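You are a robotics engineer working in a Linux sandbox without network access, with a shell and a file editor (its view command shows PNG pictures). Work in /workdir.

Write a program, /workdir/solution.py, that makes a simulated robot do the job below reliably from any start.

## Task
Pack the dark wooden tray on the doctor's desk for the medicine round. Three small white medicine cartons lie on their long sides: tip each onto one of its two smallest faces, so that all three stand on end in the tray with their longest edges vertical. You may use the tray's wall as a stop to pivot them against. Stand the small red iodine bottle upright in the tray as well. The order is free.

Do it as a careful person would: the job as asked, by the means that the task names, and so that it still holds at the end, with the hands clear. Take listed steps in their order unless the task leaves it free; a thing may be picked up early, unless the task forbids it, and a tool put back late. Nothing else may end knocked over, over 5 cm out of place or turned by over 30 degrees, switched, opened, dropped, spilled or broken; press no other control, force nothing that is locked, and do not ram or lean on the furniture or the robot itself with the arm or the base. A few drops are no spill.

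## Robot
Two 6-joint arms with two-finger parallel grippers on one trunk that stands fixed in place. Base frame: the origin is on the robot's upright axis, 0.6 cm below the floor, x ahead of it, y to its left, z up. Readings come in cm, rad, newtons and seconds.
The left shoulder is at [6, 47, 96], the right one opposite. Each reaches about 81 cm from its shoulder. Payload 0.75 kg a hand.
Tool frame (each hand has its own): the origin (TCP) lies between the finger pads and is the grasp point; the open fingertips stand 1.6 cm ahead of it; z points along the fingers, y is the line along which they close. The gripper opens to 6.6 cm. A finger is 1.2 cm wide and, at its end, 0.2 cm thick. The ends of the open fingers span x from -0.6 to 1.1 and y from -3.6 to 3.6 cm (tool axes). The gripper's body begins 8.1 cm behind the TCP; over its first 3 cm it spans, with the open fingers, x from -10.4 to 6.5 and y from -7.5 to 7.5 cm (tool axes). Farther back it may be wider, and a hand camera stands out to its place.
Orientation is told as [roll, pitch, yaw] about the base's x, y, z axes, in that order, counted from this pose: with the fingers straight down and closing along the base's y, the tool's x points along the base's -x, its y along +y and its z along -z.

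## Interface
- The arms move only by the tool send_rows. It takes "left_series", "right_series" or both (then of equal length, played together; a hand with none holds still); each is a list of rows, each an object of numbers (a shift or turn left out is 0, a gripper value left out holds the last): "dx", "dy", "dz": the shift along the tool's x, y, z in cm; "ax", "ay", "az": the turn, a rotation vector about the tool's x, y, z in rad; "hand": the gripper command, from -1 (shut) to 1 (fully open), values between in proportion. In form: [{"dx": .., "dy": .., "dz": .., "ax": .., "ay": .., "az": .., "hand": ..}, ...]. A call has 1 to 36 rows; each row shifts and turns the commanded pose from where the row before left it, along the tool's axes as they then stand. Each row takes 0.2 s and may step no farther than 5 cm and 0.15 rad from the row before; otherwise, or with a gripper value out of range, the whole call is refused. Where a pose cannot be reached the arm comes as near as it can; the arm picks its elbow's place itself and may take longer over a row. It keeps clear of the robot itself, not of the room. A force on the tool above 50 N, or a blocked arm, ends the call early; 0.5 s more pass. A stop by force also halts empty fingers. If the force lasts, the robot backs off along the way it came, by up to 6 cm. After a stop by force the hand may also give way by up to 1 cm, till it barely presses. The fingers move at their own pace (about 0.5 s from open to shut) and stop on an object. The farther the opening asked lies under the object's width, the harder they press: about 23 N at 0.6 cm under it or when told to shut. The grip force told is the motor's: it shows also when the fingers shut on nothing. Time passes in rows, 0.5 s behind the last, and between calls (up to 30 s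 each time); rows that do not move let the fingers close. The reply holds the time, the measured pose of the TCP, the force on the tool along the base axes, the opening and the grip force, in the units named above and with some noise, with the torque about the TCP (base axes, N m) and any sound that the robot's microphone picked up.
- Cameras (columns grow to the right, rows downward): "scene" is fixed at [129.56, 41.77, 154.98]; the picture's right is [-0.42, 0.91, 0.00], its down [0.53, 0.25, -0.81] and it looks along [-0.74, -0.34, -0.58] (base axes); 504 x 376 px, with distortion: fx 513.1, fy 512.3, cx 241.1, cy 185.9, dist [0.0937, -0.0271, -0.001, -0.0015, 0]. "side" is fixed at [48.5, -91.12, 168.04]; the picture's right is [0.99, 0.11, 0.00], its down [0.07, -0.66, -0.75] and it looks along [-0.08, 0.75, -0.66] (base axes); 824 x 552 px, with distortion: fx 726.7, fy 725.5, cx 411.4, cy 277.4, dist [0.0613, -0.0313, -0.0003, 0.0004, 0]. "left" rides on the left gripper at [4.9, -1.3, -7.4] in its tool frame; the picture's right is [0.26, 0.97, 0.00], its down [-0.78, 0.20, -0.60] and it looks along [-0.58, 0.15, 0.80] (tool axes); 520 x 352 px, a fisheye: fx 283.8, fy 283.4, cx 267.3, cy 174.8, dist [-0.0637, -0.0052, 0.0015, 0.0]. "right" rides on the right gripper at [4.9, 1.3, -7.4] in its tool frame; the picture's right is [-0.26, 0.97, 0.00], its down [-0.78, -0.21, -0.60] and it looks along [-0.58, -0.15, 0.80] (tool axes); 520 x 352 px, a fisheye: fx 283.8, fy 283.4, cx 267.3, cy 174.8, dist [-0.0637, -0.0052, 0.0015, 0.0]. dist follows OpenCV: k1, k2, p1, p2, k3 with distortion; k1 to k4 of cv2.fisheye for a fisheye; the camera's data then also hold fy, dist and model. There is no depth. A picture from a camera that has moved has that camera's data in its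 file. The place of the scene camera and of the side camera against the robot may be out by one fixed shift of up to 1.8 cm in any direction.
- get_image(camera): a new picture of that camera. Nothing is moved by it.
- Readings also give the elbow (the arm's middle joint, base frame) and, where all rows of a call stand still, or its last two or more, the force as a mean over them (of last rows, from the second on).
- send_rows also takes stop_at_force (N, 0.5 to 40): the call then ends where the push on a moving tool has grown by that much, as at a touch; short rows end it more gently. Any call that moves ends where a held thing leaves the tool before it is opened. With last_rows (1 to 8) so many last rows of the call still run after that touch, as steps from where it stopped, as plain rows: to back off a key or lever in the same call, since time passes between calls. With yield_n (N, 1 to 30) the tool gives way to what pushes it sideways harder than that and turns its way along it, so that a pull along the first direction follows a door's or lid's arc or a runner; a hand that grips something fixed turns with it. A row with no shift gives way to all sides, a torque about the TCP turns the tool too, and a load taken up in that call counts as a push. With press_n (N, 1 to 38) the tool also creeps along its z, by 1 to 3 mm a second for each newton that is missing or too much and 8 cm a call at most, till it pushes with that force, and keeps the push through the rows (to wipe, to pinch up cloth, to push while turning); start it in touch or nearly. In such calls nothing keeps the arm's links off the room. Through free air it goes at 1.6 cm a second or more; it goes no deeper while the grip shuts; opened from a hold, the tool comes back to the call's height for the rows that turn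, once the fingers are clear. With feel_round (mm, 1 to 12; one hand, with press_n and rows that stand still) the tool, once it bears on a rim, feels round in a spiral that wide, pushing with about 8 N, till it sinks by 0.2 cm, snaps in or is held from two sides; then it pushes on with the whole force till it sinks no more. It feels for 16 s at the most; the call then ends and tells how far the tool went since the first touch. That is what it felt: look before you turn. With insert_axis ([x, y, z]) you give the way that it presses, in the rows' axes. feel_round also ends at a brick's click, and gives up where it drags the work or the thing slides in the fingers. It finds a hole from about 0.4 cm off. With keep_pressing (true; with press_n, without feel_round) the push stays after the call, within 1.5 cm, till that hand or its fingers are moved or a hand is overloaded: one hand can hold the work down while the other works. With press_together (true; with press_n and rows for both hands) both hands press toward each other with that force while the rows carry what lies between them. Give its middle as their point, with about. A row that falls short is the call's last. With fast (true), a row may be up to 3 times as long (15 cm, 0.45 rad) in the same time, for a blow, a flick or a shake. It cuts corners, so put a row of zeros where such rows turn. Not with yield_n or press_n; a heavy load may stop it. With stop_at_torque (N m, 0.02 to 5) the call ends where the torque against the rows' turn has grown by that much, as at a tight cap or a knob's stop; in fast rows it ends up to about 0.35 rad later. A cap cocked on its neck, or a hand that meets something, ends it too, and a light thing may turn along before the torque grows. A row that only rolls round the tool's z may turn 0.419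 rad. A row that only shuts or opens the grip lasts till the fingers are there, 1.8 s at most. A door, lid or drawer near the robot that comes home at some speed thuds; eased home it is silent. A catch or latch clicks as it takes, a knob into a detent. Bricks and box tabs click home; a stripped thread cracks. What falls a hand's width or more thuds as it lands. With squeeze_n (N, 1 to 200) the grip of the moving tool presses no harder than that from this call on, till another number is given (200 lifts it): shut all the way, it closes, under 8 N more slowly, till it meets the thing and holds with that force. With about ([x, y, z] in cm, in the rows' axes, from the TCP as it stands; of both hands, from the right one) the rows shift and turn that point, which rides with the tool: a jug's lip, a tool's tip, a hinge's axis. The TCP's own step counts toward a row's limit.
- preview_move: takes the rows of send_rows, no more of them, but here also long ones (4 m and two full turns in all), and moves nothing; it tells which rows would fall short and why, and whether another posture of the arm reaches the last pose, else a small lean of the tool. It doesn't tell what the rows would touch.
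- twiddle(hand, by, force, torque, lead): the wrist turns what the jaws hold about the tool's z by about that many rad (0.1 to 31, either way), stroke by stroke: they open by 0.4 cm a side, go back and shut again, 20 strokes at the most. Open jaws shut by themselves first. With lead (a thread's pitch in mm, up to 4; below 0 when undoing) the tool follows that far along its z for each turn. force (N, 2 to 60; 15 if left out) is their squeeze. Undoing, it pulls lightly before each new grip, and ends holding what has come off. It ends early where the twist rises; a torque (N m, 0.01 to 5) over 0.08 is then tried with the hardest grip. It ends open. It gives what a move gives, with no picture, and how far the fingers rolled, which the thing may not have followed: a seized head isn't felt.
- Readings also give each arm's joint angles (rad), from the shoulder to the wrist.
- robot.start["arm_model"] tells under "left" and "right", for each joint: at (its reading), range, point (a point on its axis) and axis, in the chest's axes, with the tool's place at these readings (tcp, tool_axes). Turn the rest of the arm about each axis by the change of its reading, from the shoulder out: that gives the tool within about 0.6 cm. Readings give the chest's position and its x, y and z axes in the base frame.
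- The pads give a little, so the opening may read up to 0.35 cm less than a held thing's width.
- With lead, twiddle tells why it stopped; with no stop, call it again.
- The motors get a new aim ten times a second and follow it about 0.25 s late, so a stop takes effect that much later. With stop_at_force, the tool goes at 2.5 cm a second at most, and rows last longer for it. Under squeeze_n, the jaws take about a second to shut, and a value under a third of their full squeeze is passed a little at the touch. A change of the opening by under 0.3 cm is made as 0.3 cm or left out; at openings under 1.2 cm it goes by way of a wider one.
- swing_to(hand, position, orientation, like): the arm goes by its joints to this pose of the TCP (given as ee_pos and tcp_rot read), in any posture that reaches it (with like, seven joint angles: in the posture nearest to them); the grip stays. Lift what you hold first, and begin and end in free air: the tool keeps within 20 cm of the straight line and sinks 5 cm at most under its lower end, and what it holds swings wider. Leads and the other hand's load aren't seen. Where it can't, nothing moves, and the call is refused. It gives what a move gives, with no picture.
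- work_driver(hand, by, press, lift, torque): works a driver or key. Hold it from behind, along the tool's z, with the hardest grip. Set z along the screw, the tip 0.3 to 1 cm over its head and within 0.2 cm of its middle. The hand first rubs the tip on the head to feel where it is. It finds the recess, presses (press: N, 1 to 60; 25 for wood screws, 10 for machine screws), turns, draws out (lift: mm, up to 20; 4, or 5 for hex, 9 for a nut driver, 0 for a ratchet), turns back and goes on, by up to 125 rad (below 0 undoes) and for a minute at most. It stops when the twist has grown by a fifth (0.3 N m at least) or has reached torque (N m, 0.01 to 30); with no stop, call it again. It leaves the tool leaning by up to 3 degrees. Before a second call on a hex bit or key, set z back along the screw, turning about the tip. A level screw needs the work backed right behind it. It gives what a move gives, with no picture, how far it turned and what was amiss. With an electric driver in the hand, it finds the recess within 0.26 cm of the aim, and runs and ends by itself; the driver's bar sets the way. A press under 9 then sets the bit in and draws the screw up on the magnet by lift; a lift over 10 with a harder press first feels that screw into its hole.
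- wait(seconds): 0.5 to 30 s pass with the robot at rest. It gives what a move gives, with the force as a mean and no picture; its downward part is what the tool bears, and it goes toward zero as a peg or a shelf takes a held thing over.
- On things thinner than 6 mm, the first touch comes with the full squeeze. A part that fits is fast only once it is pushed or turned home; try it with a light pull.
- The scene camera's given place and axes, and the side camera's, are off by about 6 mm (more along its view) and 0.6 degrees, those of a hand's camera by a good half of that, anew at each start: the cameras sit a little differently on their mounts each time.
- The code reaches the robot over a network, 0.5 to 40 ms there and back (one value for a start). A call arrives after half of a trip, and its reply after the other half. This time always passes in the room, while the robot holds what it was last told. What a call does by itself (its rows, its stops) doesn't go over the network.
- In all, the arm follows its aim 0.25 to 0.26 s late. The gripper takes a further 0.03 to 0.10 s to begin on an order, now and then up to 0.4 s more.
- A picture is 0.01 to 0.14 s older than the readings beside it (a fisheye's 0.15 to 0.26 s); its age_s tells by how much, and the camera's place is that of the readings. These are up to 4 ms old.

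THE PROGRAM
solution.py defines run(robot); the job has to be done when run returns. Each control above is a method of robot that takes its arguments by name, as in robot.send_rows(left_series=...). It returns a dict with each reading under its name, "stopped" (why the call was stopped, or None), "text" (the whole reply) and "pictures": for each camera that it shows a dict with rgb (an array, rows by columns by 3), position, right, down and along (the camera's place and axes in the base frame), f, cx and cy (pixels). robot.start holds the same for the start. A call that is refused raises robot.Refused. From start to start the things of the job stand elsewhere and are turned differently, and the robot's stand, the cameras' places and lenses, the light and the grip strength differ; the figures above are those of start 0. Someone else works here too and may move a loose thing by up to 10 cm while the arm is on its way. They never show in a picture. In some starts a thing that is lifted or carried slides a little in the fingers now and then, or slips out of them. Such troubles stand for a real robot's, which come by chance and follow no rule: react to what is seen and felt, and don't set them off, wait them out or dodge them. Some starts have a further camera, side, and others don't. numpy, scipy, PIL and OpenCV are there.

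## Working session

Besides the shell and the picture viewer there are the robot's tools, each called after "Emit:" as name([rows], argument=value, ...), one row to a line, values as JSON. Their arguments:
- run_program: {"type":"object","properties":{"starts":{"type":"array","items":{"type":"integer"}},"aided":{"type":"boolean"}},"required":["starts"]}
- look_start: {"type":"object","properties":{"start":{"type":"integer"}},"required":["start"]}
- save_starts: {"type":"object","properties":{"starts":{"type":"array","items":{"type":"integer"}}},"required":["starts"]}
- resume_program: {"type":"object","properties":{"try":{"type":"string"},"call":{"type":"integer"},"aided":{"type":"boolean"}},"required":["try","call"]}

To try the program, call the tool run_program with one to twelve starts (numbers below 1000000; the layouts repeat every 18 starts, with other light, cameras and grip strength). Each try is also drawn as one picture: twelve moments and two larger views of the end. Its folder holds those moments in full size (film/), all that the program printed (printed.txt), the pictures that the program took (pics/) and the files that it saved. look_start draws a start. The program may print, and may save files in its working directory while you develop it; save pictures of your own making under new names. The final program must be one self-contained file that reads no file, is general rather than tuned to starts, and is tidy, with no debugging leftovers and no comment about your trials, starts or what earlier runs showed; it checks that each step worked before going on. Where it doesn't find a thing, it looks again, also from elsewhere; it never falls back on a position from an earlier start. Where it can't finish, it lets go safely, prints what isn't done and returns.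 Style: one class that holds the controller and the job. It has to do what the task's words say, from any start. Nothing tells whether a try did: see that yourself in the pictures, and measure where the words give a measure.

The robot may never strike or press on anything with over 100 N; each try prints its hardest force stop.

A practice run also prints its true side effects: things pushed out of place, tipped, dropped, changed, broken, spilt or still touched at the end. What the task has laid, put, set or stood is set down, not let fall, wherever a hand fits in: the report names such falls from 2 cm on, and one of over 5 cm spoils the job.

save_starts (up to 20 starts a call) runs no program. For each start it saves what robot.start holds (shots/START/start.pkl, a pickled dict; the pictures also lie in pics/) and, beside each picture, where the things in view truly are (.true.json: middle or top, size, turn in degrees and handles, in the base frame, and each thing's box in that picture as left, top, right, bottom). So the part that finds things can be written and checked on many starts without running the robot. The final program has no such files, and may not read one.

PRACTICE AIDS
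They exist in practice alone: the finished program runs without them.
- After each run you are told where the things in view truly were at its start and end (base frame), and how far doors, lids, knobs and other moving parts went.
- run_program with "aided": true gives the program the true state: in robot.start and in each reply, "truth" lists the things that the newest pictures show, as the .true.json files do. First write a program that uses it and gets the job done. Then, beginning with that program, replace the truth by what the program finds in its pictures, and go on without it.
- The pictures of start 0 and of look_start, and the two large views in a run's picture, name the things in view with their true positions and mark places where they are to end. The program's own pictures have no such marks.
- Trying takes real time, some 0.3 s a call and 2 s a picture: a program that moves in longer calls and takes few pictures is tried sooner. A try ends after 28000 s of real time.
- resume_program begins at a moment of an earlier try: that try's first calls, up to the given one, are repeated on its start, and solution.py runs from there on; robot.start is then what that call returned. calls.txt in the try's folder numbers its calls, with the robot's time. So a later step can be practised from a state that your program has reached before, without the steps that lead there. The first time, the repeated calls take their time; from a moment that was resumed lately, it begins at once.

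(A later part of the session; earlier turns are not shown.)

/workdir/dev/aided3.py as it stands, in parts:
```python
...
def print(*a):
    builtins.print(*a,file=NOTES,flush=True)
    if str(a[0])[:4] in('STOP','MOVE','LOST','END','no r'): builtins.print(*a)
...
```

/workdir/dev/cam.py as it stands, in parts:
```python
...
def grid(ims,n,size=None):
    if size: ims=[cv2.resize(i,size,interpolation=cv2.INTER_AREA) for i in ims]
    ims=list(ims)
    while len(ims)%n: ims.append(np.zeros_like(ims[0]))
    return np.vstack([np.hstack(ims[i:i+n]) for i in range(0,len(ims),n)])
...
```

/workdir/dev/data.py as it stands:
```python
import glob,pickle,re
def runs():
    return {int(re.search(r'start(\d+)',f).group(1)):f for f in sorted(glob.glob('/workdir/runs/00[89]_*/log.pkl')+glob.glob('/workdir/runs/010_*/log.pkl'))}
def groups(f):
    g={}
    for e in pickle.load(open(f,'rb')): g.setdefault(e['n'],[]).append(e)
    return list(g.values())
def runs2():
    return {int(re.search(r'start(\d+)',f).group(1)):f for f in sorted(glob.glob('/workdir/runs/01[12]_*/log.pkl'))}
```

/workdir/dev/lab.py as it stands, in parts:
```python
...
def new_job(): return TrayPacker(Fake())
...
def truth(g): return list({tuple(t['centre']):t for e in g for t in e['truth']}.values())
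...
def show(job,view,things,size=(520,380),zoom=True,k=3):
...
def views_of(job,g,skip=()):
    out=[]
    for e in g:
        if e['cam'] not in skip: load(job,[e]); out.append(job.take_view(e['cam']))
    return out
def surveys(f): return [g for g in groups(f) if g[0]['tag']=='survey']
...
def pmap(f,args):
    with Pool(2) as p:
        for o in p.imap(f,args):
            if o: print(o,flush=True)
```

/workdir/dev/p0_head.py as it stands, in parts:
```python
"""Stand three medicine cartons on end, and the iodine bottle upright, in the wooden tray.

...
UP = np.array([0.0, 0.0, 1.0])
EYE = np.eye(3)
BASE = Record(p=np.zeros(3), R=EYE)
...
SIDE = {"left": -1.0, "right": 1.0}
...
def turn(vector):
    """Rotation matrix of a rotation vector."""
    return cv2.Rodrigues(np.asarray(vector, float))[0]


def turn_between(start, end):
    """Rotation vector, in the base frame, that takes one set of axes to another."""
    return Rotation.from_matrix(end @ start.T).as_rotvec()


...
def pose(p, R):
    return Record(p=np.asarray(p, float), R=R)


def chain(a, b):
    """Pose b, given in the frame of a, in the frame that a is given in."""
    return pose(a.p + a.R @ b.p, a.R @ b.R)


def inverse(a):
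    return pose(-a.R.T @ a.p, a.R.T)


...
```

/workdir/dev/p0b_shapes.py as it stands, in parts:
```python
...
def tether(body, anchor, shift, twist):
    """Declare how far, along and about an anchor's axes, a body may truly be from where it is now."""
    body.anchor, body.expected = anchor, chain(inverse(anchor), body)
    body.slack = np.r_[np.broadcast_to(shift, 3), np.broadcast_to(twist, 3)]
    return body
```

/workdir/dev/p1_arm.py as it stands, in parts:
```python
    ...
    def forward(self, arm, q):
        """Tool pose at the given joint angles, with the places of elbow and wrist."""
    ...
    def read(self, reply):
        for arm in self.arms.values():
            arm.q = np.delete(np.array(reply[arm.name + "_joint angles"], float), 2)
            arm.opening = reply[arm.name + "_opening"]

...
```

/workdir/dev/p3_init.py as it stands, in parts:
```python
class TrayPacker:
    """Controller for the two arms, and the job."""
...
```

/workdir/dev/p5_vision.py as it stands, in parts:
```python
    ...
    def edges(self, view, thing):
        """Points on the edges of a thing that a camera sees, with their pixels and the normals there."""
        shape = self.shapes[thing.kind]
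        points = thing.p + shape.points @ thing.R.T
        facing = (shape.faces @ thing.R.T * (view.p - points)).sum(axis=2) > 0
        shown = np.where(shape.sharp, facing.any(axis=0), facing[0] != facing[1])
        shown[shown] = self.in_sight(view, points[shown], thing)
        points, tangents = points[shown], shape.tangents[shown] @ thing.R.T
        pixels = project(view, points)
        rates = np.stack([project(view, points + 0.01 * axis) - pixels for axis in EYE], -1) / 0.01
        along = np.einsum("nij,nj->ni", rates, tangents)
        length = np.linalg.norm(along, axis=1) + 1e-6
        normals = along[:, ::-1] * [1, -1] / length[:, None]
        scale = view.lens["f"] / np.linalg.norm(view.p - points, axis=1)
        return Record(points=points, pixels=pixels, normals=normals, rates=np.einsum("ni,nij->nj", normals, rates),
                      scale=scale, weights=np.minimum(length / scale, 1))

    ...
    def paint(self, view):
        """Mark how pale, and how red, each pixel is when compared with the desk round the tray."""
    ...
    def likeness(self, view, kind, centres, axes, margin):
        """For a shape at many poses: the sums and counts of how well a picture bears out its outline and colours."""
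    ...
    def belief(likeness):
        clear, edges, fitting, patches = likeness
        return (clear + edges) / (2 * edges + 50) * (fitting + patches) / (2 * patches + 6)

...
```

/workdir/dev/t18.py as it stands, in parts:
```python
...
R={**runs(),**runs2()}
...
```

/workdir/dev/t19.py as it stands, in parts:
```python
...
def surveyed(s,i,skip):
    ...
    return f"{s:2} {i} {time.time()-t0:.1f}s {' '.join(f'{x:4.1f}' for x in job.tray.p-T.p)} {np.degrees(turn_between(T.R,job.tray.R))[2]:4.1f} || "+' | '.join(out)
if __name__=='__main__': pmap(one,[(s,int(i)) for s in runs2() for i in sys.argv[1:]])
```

```bash
cd /workdir/dev; cat > t20.py <<'EOF'
from t19 import *
def seek_tool(job,views,own,load,held,spread=(1.2,0.06)):
    tool=own.anchor; rng=np.random.default_rng(0); draws=rng.normal(size=(900,6))
    best=np.zeros((1,6)); scale=np.repeat(spread,3)
    for size,margin in ((1.0,1.0),(0.5,0.8),(0.3,0.6),(0.15,0.45)):
        E=np.resize(best,draws.shape)+size*draws; D=E*scale
        turns=Rotation.from_rotvec(D[:,3:]).as_matrix(); P=tool.p+D[:,:3]
        score=-0.5*(E**2).sum(1)
        for t in [job.tray]+[t for t in job.things if t is not load]:
            l=job.likeness(own,t.kind,tool.p+np.einsum('ni,nij->nj',t.p-P,turns),turns.transpose(0,2,1)@t.R,margin)
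            score+=l[0] if t.kind=='tray' else l[0]+0.3*l[1]+3*l[2]
        if load is not None:
            for v in views:
                if v is not own:
                    l=job.likeness(v,load.kind,P+turns@(load.p-tool.p),turns@load.R,margin); score+=l[0]+0.3*l[1]+3*l[2]
        best=E[np.argsort(-score)[:12]]
    d=best[0]*scale; new=pose(tool.p+d[:3],turn(d[3:])@tool.R); move=chain(new,inverse(tool))
    for b in [tool,own]+([load] if load is not None else []):
        m=chain(move,b); b.p,b.R=m.p,m.R
def episodes(s,skip):
    G=groups(R[s]); i=-1
    for g in G:
        if g[0]['tag']=='survey':
            i+=1; r=None
        elif g[0]['tag'] in('hover','over'):
            if r is None:
                r=surveyed(s,i,skip); job,sv,T,things=r
                cal={}
                for v in sv: cal.setdefault(v.name,v)
                mem=[Record(**vars(t)) for t in job.things]; tray=Record(**vars(job.tray))
            job.things=[Record(**vars(t)) for t in mem]; job.tray=Record(**vars(tray))
            views=views_of(job,g,skip); arm=g[0]['arm']; tether(job.tray,BASE,0.1,0.003)
            for v in views:
                c=cal[v.name]
                if v.name not in SIDE: v.p,v.R=c.p,c.R; tether(v,BASE,0.1,0.002)
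                elif v.name!=arm:
                    m=chain(c.anchor,inverse(c.anchor.expected))
                    for b in (v,v.anchor): x=chain(m,b); b.p,b.R=x.p,x.R
                    tether(v.anchor,BASE,0.3,0.015)
                else: own=v; tether(v.anchor,BASE,1.2,0.06)
                job.paint(v)
            for t in job.things: tether(t,job.tray,0.15,0.02)
            yield i,g,job,views,own,T
def track(i,g,job,views,own,T):
    tool=own.anchor; read=pose(tool.p,tool.R); load=None; gr=g[0]['grip']
    if g[0]['tag']=='over':
        if g[0]['opening'][own.name]<2.5: return
        lastp=track.last
        load=min(job.things,key=lambda t:np.linalg.norm(t.p-lastp)); h=pose(gr['p'],gr['R']); x=chain(tool,h); load.p,load.R=x.p,x.R
        tether(load,tool,[0.5,0.2,0.5],[0.03,0.08,0.03])
    else: track.last=tool.p-8*UP
    seek_tool(job,views,own,load,None)
    job.fit(views,[job.tray]+job.things,[0.5,0.4,0.3,0.2,0.15,0.1])
    tr=[t for t in truth(g) if t['name']!='wooden tray']; W=chain(T,inverse(job.tray))
    target=load or min(job.things,key=lambda t:np.linalg.norm(t.p-track.last)); p=chain(W,target).p
    e=min((p-t['centre'] for t in tr),key=np.linalg.norm)
    bel=[job.belief(job.likeness(v,target.kind,target.p[None],target.R[None],0.4))[0] for v in views]
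    tt=chain(W,tool)
    return target,e,bel,read,tt
def one(s):
    out=[]; rec=[]
    for ep in episodes(s,['side']):
        t0=time.time(); r=track(*ep)
        if not r: continue
        i,g,job,views,own,T=ep; target,e,bel,read,tt=r
        rec.append((g[0]['tag'],own.name,g[0]['q'][own.name],tt.p,tt.R,e))
        out.append(f"{s} {i} {g[0]['tag']:5} {own.name[0]} {target.kind[0]} {time.time()-t0:.1f}s err {e} {'!!' if np.linalg.norm(e)>0.7 else '  '} tool {tt.p-read.p} {np.degrees(turn_between(read.R,tt.R)).round(0)} bel {np.array(bel)}")
    for i in range(3):
        job,sv,T,things=surveyed(s,i,['side']); W=chain(T,inverse(job.tray))
        for v,e in zip(sv,[e for e in surveys(R[s])[i] if e['cam']!='side']):
            if v.name in SIDE: tt=chain(W,v.anchor); rec.append(('survey',v.name,e['q'][v.name],tt.p,tt.R,0*UP))
    pickle.dump(rec,open(f'/tmp/tools_{s}.pkl','wb'))
    return '\n'.join(out)
if __name__=='__main__':
    np.set_printoptions(precision=1,floatmode='fixed'); pmap(one,[int(a) for a in sys.argv[1:]])
EOF
time python t20.py 21 22 23 26 27 28 30 31
```

```text
21 0 hover r c 0.3s err [-0.0 -0.1  0.1]    tool [ 0.4 -1.4 -0.5] [-0.0  3.0 10.0] bel [0.2 0.2 0.3]
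21 0 over  r c 0.3s err [ 1.6 -1.3 -1.2] !! tool [1.4 0.7 0.6] [-7.0 -4.0  3.0] bel [0.0 0.1 0.2]
21 1 hover l b 0.3s err [ 0.1 -0.1 -0.1]    tool [ 0.5 -0.6  1.0] [ 0.0 -1.0  6.0] bel [0.3 0.0 0.3]
21 1 over  l b 0.3s err [ 0.6 -0.4  0.6] !! tool [ 0.3 -0.1  0.5] [-2.0  2.0  4.0] bel [0.0 0.0 0.2]
21 2 hover r c 0.3s err [0.2 0.0 0.0]    tool [ 0.5 -0.8 -0.5] [-5.0 -3.0  9.0] bel [0.2 0.1 0.3]
21 2 over  r c 0.3s err [2.4 0.8 1.0] !! tool [0.1 2.9 1.5] [-6.0 -7.0  7.0] bel [0.0 0.1 0.2]
21 3 hover l c 0.3s err [ 0.1  0.1 -0.0]    tool [-0.5 -0.4 -0.2] [-1.0  2.0  5.0] bel [0.0 0.0 0.2]
21 3 over  l c 0.3s err [ 0.6 -0.6 -1.0] !! tool [ 0.9  0.8 -0.9] [-3.0  1.0  3.0] bel [0.0 0.2 0.0]
22 0 hover l c 0.3s err [ 0.1  0.1 -0.1]    tool [ 0.3  0.3 -0.2] [-2.0  1.0 -1.0] bel [0.0 0.2 0.2]
22 0 over  l c 0.3s err [ 4.6  1.3 -0.7] !! tool [ 3.9  1.0 -0.8] [ 0.0  3.0 -1.0] bel [0.1 0.0 0.0]
22 1 hover l c 0.3s err [ 0.5  0.0 -0.1]    tool [ 0.3  0.0 -0.3] [-2.0  1.0 -1.0] bel [0.0 0.2 0.2]
22 1 over  l c 0.3s err [ 0.1  0.3 -0.1]    tool [-0.4  0.2 -0.3] [ 0.0 -0.0 -2.0] bel [0.0 0.0 0.1]
22 2 hover r b 0.3s err [0.3 0.0 0.0]    tool [-1.0 -1.7 -0.6] [-2.0  0.0  2.0] bel [0.1 0.4 0.3]
22 3 hover r c 0.3s err [ 1.6 -6.5 -0.1] !! tool [ 0.9  0.1 -0.8] [-0.0  0.0  1.0] bel [0.0 0.0 0.1]
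22 4 hover r c 0.3s err [ 0.2  0.3 -0.1]    tool [ 0.7 -0.3 -0.9] [-2.0 -1.0  1.0] bel [0.0 0.2 0.3]
22 4 over  r c 0.3s err [-0.1  0.4  0.1]    tool [-0.6  2.3  0.6] [-1.0 -4.0  1.0] bel [0.0 0.0 0.2]
23 0 hover l c 0.3s err [-0.1 -0.4 -0.0]    tool [ 0.4 -0.3  1.3] [-1.0  2.0  2.0] bel [0.0 0.1 0.2]
23 0 over  l c 0.3s err [-0.1 -0.3 -0.2]    tool [-0.6 -0.2  0.1] [-3.0  1.0  2.0] bel [0.0 0.1 0.1]
23 1 hover r c 0.3s err [ 0.2 -0.2  0.0]    tool [-0.2  0.0  1.1] [ 3.0  1.0 -1.0] bel [0.0 0.2 0.2]
23 1 over  r c 0.3s err [ 0.1  0.3 -0.0]    tool [-1.3  0.6 -0.3] [ 2.0 -1.0  2.0] bel [0.0 0.1 0.1]
23 2 hover l b 0.3s err [-0.1  0.0  0.1]    tool [-0.2  0.9  1.4] [-1.0  0.0  3.0] bel [0.0 0.2 0.3]
23 2 over  l b 0.3s err [-0.1  0.1 -0.2]    tool [-0.4  0.0 -0.1] [ 3.0  3.0 -4.0] bel [0.0 0.1 0.2]
23 3 hover r c 0.3s err [ 0.2 -0.2  0.1]    tool [0.1 0.4 1.2] [ 1.0  1.0 -1.0] bel [0.1 0.2 0.3]
23 3 over  r c 0.3s err [-0.1  0.6  0.4] !! tool [-0.9  1.0 -0.0] [ 1.0  2.0 -1.0] bel [0.1 0.1 0.2]
26 0 hover r b 0.3s err [-0.0 -0.1 -0.0]    tool [-0.6 -0.7 -0.2] [-4.0 -2.0  5.0] bel [0.2 0.4 0.4]
26 0 over  r b 0.3s err [4.1 0.7 1.1] !! tool [4.0 0.9 0.9] [-3.0 -0.0  3.0] bel [0.1 0.2 0.0]
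26 1 hover r c 0.3s err [ 0.2 -0.1 -0.0]    tool [0.9 0.1 0.1] [-3.0 -1.0  4.0] bel [0.2 0.2 0.2]
26 1 over  r c 0.3s err [ 0.2  0.1 -0.1]    tool [0.8 0.6 0.2] [-4.0 -0.0  1.0] bel [0.0 0.0 0.1]
26 2 hover r c 0.3s err [0.2 0.0 0.0]    tool [1.0 0.1 0.2] [-3.0  1.0  4.0] bel [0.1 0.2 0.2]
26 2 over  r c 0.3s err [ 0.2  0.2 -0.1]    tool [1.3 0.6 0.5] [-4.0 -1.0  4.0] bel [0.1 0.1 0.2]
26 3 hover r c 0.3s err [0.1 0.0 0.0]    tool [ 0.6  0.1 -0.1] [-2.0 -1.0  3.0] bel [0.2 0.2 0.2]
26 3 over  r c 0.3s err [-0.0  0.2 -0.4]    tool [0.2 0.8 0.2] [-4.0 -3.0  2.0] bel [0.0 0.1 0.1]
27 0 hover r c 0.3s err [-0.0  0.1 -0.0]    tool [ 0.1  0.0 -0.3] [ 0.0 -1.0  2.0] bel [0.0 0.2 0.2]
27 0 over  r c 0.3s err [-0.0  0.4  0.2]    tool [-1.1  0.8 -0.4] [-2.0 -3.0  2.0] bel [0.0 0.0 0.2]
27 1 hover r c 0.3s err [ 0.2 -0.1  0.1]    tool [-0.1 -0.2 -0.1] [0.0 0.0 2.0] bel [0.0 0.2 0.3]
27 1 over  r c 0.3s err [ 0.2  0.1 -0.2]    tool [-0.4  0.6 -0.2] [-1.0  0.0  1.0] bel [0.0 0.1 0.2]
27 2 hover l b 0.3s err [-0.1 -0.1  0.1]    tool [-0.0  0.0  1.1] [-2.0 -0.0  4.0] bel [0.0 0.2 0.2]
27 2 over  l b 0.3s err [0.6 0.1 0.1]    tool [0.7 0.3 0.5] [-4.0  1.0 -1.0] bel [0.0 0.0 0.3]
27 3 hover r c 0.3s err [ 0.1  0.0 -0.1]    tool [0.2 0.4 0.4] [-2.0  0.0  2.0] bel [0.0 0.2 0.1]
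27 3 over  r c 0.3s err [ 0.0  0.2 -0.1]    tool [-0.3  0.6 -0.5] [-2.0 -1.0  2.0] bel [0.0 0.0 0.2]
28 0 hover r c 0.3s err [-0.0 -0.1 -0.1]    tool [-0.1  0.1  0.8] [ 3.0 -1.0 -2.0] bel [0.1 0.2 0.2]
28 0 over  r c 0.3s err [-0.0 -0.0 -0.3]    tool [-1.0  0.0 -0.4] [2.0 0.0 1.0] bel [0.1 0.0 0.0]
28 1 hover l c 0.3s err [-0.2 -0.0 -0.2]    tool [0.8 0.7 1.1] [2.0 3.0 1.0] bel [0.2 0.2 0.2]
28 1 over  l c 0.3s err [-0.1  0.2 -0.2]    tool [ 0.4  0.9 -0.1] [-1.0  0.0 -2.0] bel [0.1 0.1 0.0]
28 2 hover l b 0.3s err [0.0 0.1 0.0]    tool [-0.2  0.7  0.7] [-0.0  1.0 -1.0] bel [0.2 0.2 0.3]
28 2 over  l b 0.3s err [-0.1 -0.2 -0.1]    tool [-0.1  0.3 -0.1] [2.0 9.0 1.0] bel [0.0 0.2 0.3]
28 3 hover r c 0.3s err [ 0.0  0.1 -0.1]    tool [-0.2  0.7  0.2] [ 1.0 -1.0 -1.0] bel [0.2 0.2 0.3]
28 3 over  r c 0.3s err [ 0.2  0.1 -0.3]    tool [-1.0 -0.0 -0.5] [ 2.0  3.0 -0.0] bel [0.1 0.1 0.1]
30 0 hover r c 0.3s err [ 0.1  0.0 -0.0]    tool [ 0.1 -0.5 -0.5] [ 1.0 -1.0  3.0] bel [0.0 0.2 0.2]
30 0 over  r c 0.3s err [ 4.1  0.4 -0.7] !! tool [ 3.9  0.9 -0.3] [-2.0  1.0 -0.0] bel [0.2 0.0 0.1]
30 1 hover l c 0.3s err [-0.1 -0.1  0.1]    tool [0.7 0.4 1.4] [-0.0  3.0  1.0] bel [0.2 0.2 0.1]
30 1 over  l c 0.3s err [ 0.1 -1.2  0.9] !! tool [ 1.3  0.8 -0.4] [-1.0  1.0  3.0] bel [0.1 0.1 0.0]
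30 2 hover l b 0.3s err [ 0.0 -0.0  0.0]    tool [0.4 0.3 1.1] [-2.0  2.0  3.0] bel [0.3 0.3 0.3]
30 2 over  l b 0.3s err [ 0.4 -0.7  0.9] !! tool [ 0.9 -0.3  0.7] [-2.0  3.0  0.0] bel [0.0 0.0 0.2]
30 3 hover r c 0.3s err [ 0.2  0.0 -0.1]    tool [ 0.4 -0.1 -0.7] [0.0 1.0 2.0] bel [0.0 0.2 0.2]
30 3 over  r c 0.3s err [ 0.8  0.1 -0.1] !! tool [0.7 0.7 0.3] [-1.0 -0.0  1.0] bel [0.0 0.1 0.2]
31 0 hover r c 0.3s err [-7.4  1.2 -0.1] !! tool [-0.1  0.1  0.5] [-0.0  0.0 -1.0] bel [0.0 0.0 0.0]
31 1 hover r c 0.3s err [-0.0 -0.1 -0.1]    tool [-0.3 -0.6  0.5] [ 0.0  0.0 -2.0] bel [0.0 0.2 0.3]
31 1 over  r c 0.3s err [ 3.4 -1.2 -0.9] !! tool [ 1.9 -0.2 -0.9] [2.0 1.0 0.0] bel [0.1 0.0 0.0]
31 2 hover r c 0.3s err [ 0.2 -0.1 -0.1]    tool [-0.2  0.4  0.4] [-2.0  1.0 -0.0] bel [0.0 0.2 0.2]
31 2 over  r c 0.3s err [-0.0 -0.2 -0.4]    tool [-1.0  1.0  0.1] [ 2.0 -1.0  0.0] bel [0.0 0.1 0.1]
31 3 hover l b 0.3s err [ 0.2 -0.2 -0.1]    tool [ 0.9 -0.2 -0.4] [-2.0  2.0  2.0] bel [0.2 0.2 0.4]
31 3 over  l b 0.3s err [ 0.3 -1.3 -0.9] !! tool [ 0.5 -1.1 -1.5] [ 0.0 -2.0  2.0] bel [0.0 0.0 0.2]
31 4 hover l c 0.3s err [ 0.1 -0.1 -0.1]    tool [ 1.2 -0.5 -0.8] [-1.0  2.0  3.0] bel [0.2 0.2 0.2]
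31 4 over  l c 0.3s err [-0.0  0.0 -0.2]    tool [ 0.7  0.8 -0.7] [-3.0  1.0  2.0] bel [0.0 0.0 0.1]
real	1m17.950s
user	2m15.603s
sys	0m9.839s
```

```bash
cd /workdir/dev; cat > t21.py <<'EOF'
from t20 import *
ims=[]
for a in sys.argv[1:]:
    s,k=map(int,a.split(':'))
    for ep in episodes(s,['side']):
        if ep[0]>k: break
        if ep[0]==k:
            r=track(*ep); i,g,job,views,own,T=ep
            if g[0]['tag']=='over': ims+=[show(job,v,[job.tray]+job.things,size=(440,320),zoom=v is not own) for v in views]
cv2.imwrite('../v/a.png',grid(ims,3))
EOF
python t21.py 21:0 22:0 26:0 30:0 31:3
cat > t22.py <<'EOF'
from lab import *
job=new_job()
def jac(arm,q):
    t=job.forward(arm,q); J=[]
    for k in range(6):
        u=job.forward(arm,q+1e-4*np.eye(6)[k]); J.append(np.r_[u.p-t.p,turn_between(t.R,u.R)]/1e-4)
    return t,np.array(J).T
W=np.r_[[1/0.3]*3,[1/0.01]*3]
for s in (21,22,23,26,27,28,30,31):
    rec=pickle.load(open(f'/tmp/tools_{s}.pkl','rb'))
    job=TrayPacker(Record(start=pickle.load(open(f'../shots/{s}/start.pkl','rb'))))
    for n,arm in job.arms.items():
        D=[(tag,)+jac(arm,q)+(p,R_) for tag,a,q,p,R_,e in rec if a==n and np.linalg.norm(e)<0.45]
        A=np.vstack([np.c_[J,np.r_[t.R,0*EYE],np.r_[EYE,0*EYE]]*W[:,None] for _,t,J,p,R_ in D]); b=np.concatenate([np.r_[p-t.p,turn_between(t.R,R_)]*W for _,t,J,p,R_ in D])
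        for cols in (6,9,12):
            pr=np.diag(np.r_[[1/0.06]*6,[1/1.5]*6][:cols]); x=np.linalg.lstsq(np.vstack([A[:,:cols],pr]),np.r_[b,np.zeros(cols)],rcond=None)[0]
            r=((b-A[:,:cols]@x).reshape(-1,6)/W); r0=b.reshape(-1,6)/W
            if cols!=9: print(s,n[0],cols,len(D),f'raw {np.sqrt((r0[:,:3]**2).sum(1).mean()):.2f} {np.degrees(np.sqrt((r0[:,3:]**2).sum(1).mean())):.1f} res {np.sqrt((r[:,:3]**2).sum(1).mean()):.2f} {np.degrees(np.sqrt((r[:,3:]**2).sum(1).mean())):.1f}',np.degrees(x[:6]).round(1),x[6:].round(1))
EOF
python t22.py
```

```text
21 l 6 11 raw 0.96 5.5 res 0.47 1.4 [-2.   0.6 -1.3  4.3  0.6  1.3] []
21 l 12 11 raw 0.96 5.5 res 0.41 1.3 [-1.6  0.4 -0.1  4.3 -0.4  1.7] [-0.4 -0.1 -0.3  0.3  0.5  0.3]
21 r 6 11 raw 1.52 8.9 res 0.84 1.6 [ 0.9  2.5 -2.7 -6.   3.1 -4.2] []
21 r 12 11 raw 1.52 8.9 res 0.42 1.6 [ 1.1  0.5 -0.6 -6.1  3.3 -4. ] [-0.4 -0.1 -0.3  0.8  0.8 -0.5]
22 l 6 11 raw 1.24 2.2 res 0.95 1.6 [-1.   0.7 -0.5  0.9 -0.7 -2.1] []
22 l 12 11 raw 1.24 2.2 res 0.78 1.3 [ 0.2 -0.3  0.5  1.  -0.5 -1. ] [-0.6  0.1 -0.2  0.9  0.4 -0.5]
22 r 6 11 raw 1.68 4.4 res 1.26 1.4 [ 0.3  1.7 -1.1 -3.6  0.5  1.7] []
22 r 12 11 raw 1.68 4.4 res 0.75 1.5 [ 0.4  0.   1.8 -3.7 -0.5  1.7] [-1.   0.5  0.4  0.7 -0.2  0.8]
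23 l 6 13 raw 1.07 3.3 res 0.81 2.5 [-0.1 -0.6 -0.2  1.1  0.1  1.5] []
23 l 12 13 raw 1.07 3.3 res 0.45 2.5 [-0.3  0.4 -0.4  1.2 -0.5  1.2] [ 0.2 -0.6 -0.4 -0.   0.3  0.5]
23 r 6 12 raw 1.19 2.2 res 0.95 1.3 [-0.4 -1.4  0.6  0.9 -0.6 -0.2] []
23 r 12 12 raw 1.19 2.2 res 0.58 1.1 [ 0.5 -0.6  0.5  1.1 -1.3  0.6] [ 0.3  0.1 -0.8  0.5 -0.7  0. ]
26 l 6 9 raw 0.80 4.0 res 0.64 0.9 [-0.9  2.1 -1.5  0.5  2.5  1.3] []
26 l 12 9 raw 0.80 4.0 res 0.45 0.7 [-1.8  0.7 -0.2  0.6  2.8  0.4] [ 0.1  0.1 -0.9  0.3 -1.3 -0.9]
26 r 6 15 raw 1.32 4.4 res 0.88 1.4 [-0.2  1.3 -1.  -1.7  1.1 -3.4] []
26 r 12 15 raw 1.32 4.4 res 0.59 1.1 [ 1.4  0.2  0.8 -1.7  0.8 -1.9] [ 0.2 -0.1  0.7  1.4 -0.4  0.9]
27 l 6 10 raw 1.29 4.0 res 1.11 1.3 [-1.  -0.4  0.7  3.4 -1.5  0.2] []
27 l 12 10 raw 1.29 4.0 res 0.80 1.1 [-2.8  0.1  1.2  3.7 -2.5 -1.7] [-1.8  0.1 -2.6 -1.3  0.1 -2.3]
27 r 6 14 raw 0.64 2.5 res 0.57 1.1 [ 0.4  0.6 -0.2 -1.  -0.  -1.5] []
27 r 12 14 raw 0.64 2.5 res 0.52 1.1 [ 0.4  0.4  0.4 -1.  -0.4 -1.5] [0.2 0.2 0.2 0.2 0.1 0.5]
28 l 6 13 raw 0.82 3.3 res 0.59 2.6 [-0.6  0.4 -0.8  0.8  2.1 -1.2] []
28 l 12 13 raw 0.82 3.3 res 0.42 2.3 [ 0.2  0.5  1.   0.8  0.7 -0.5] [ 0.4 -0.1  0.6  0.7  0.3  2. ]
28 r 6 13 raw 0.98 3.1 res 0.61 1.0 [-0.  -0.8  0.4  2.1 -1.8 -0.1] []
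28 r 12 13 raw 0.98 3.1 res 0.42 1.0 [-0.2  0.2 -0.5  2.  -2.  -0.2] [-0.1 -0.1 -0.2 -0.6 -0.4  0.1]
30 l 6 11 raw 1.23 3.7 res 1.01 1.2 [-2.3  1.  -1.3  3.7  1.2 -1.8] []
30 l 12 11 raw 1.23 3.7 res 0.93 1.1 [-1.3  0.5  0.6  3.6 -0.1 -1.1] [-0.2 -0.3  0.2  0.8  0.5  0.9]
30 r 6 11 raw 1.14 2.3 res 0.82 1.2 [-0.7  0.6  0.1 -0.1 -0.4 -2.7] []
30 r 12 11 raw 1.14 2.3 res 0.54 1.0 [ 0.5 -0.5 -0.3 -0.3  0.9 -1.4] [-0.6 -0.   1.3  0.8 -0.6  0.2]
31 l 6 12 raw 0.84 3.2 res 0.48 0.9 [-0.9  1.6 -1.4  1.9  0.9  1.1] []
31 l 12 12 raw 0.84 3.2 res 0.33 0.8 [-0.2  1.  -0.8  2.   1.   1.7] [ 0.3  0.1  0.   0.7 -0.   0. ]
31 r 6 12 raw 0.77 3.9 res 0.63 1.4 [ 0.8 -0.3  0.3 -2.4  0.2  3.7] []
31 r 12 12 raw 0.77 3.9 res 0.37 1.2 [-0.3  0.3  0.5 -2.4 -0.5  2.7] [ 0.6  0.  -0.3 -0.6  0.7  0.5]
```

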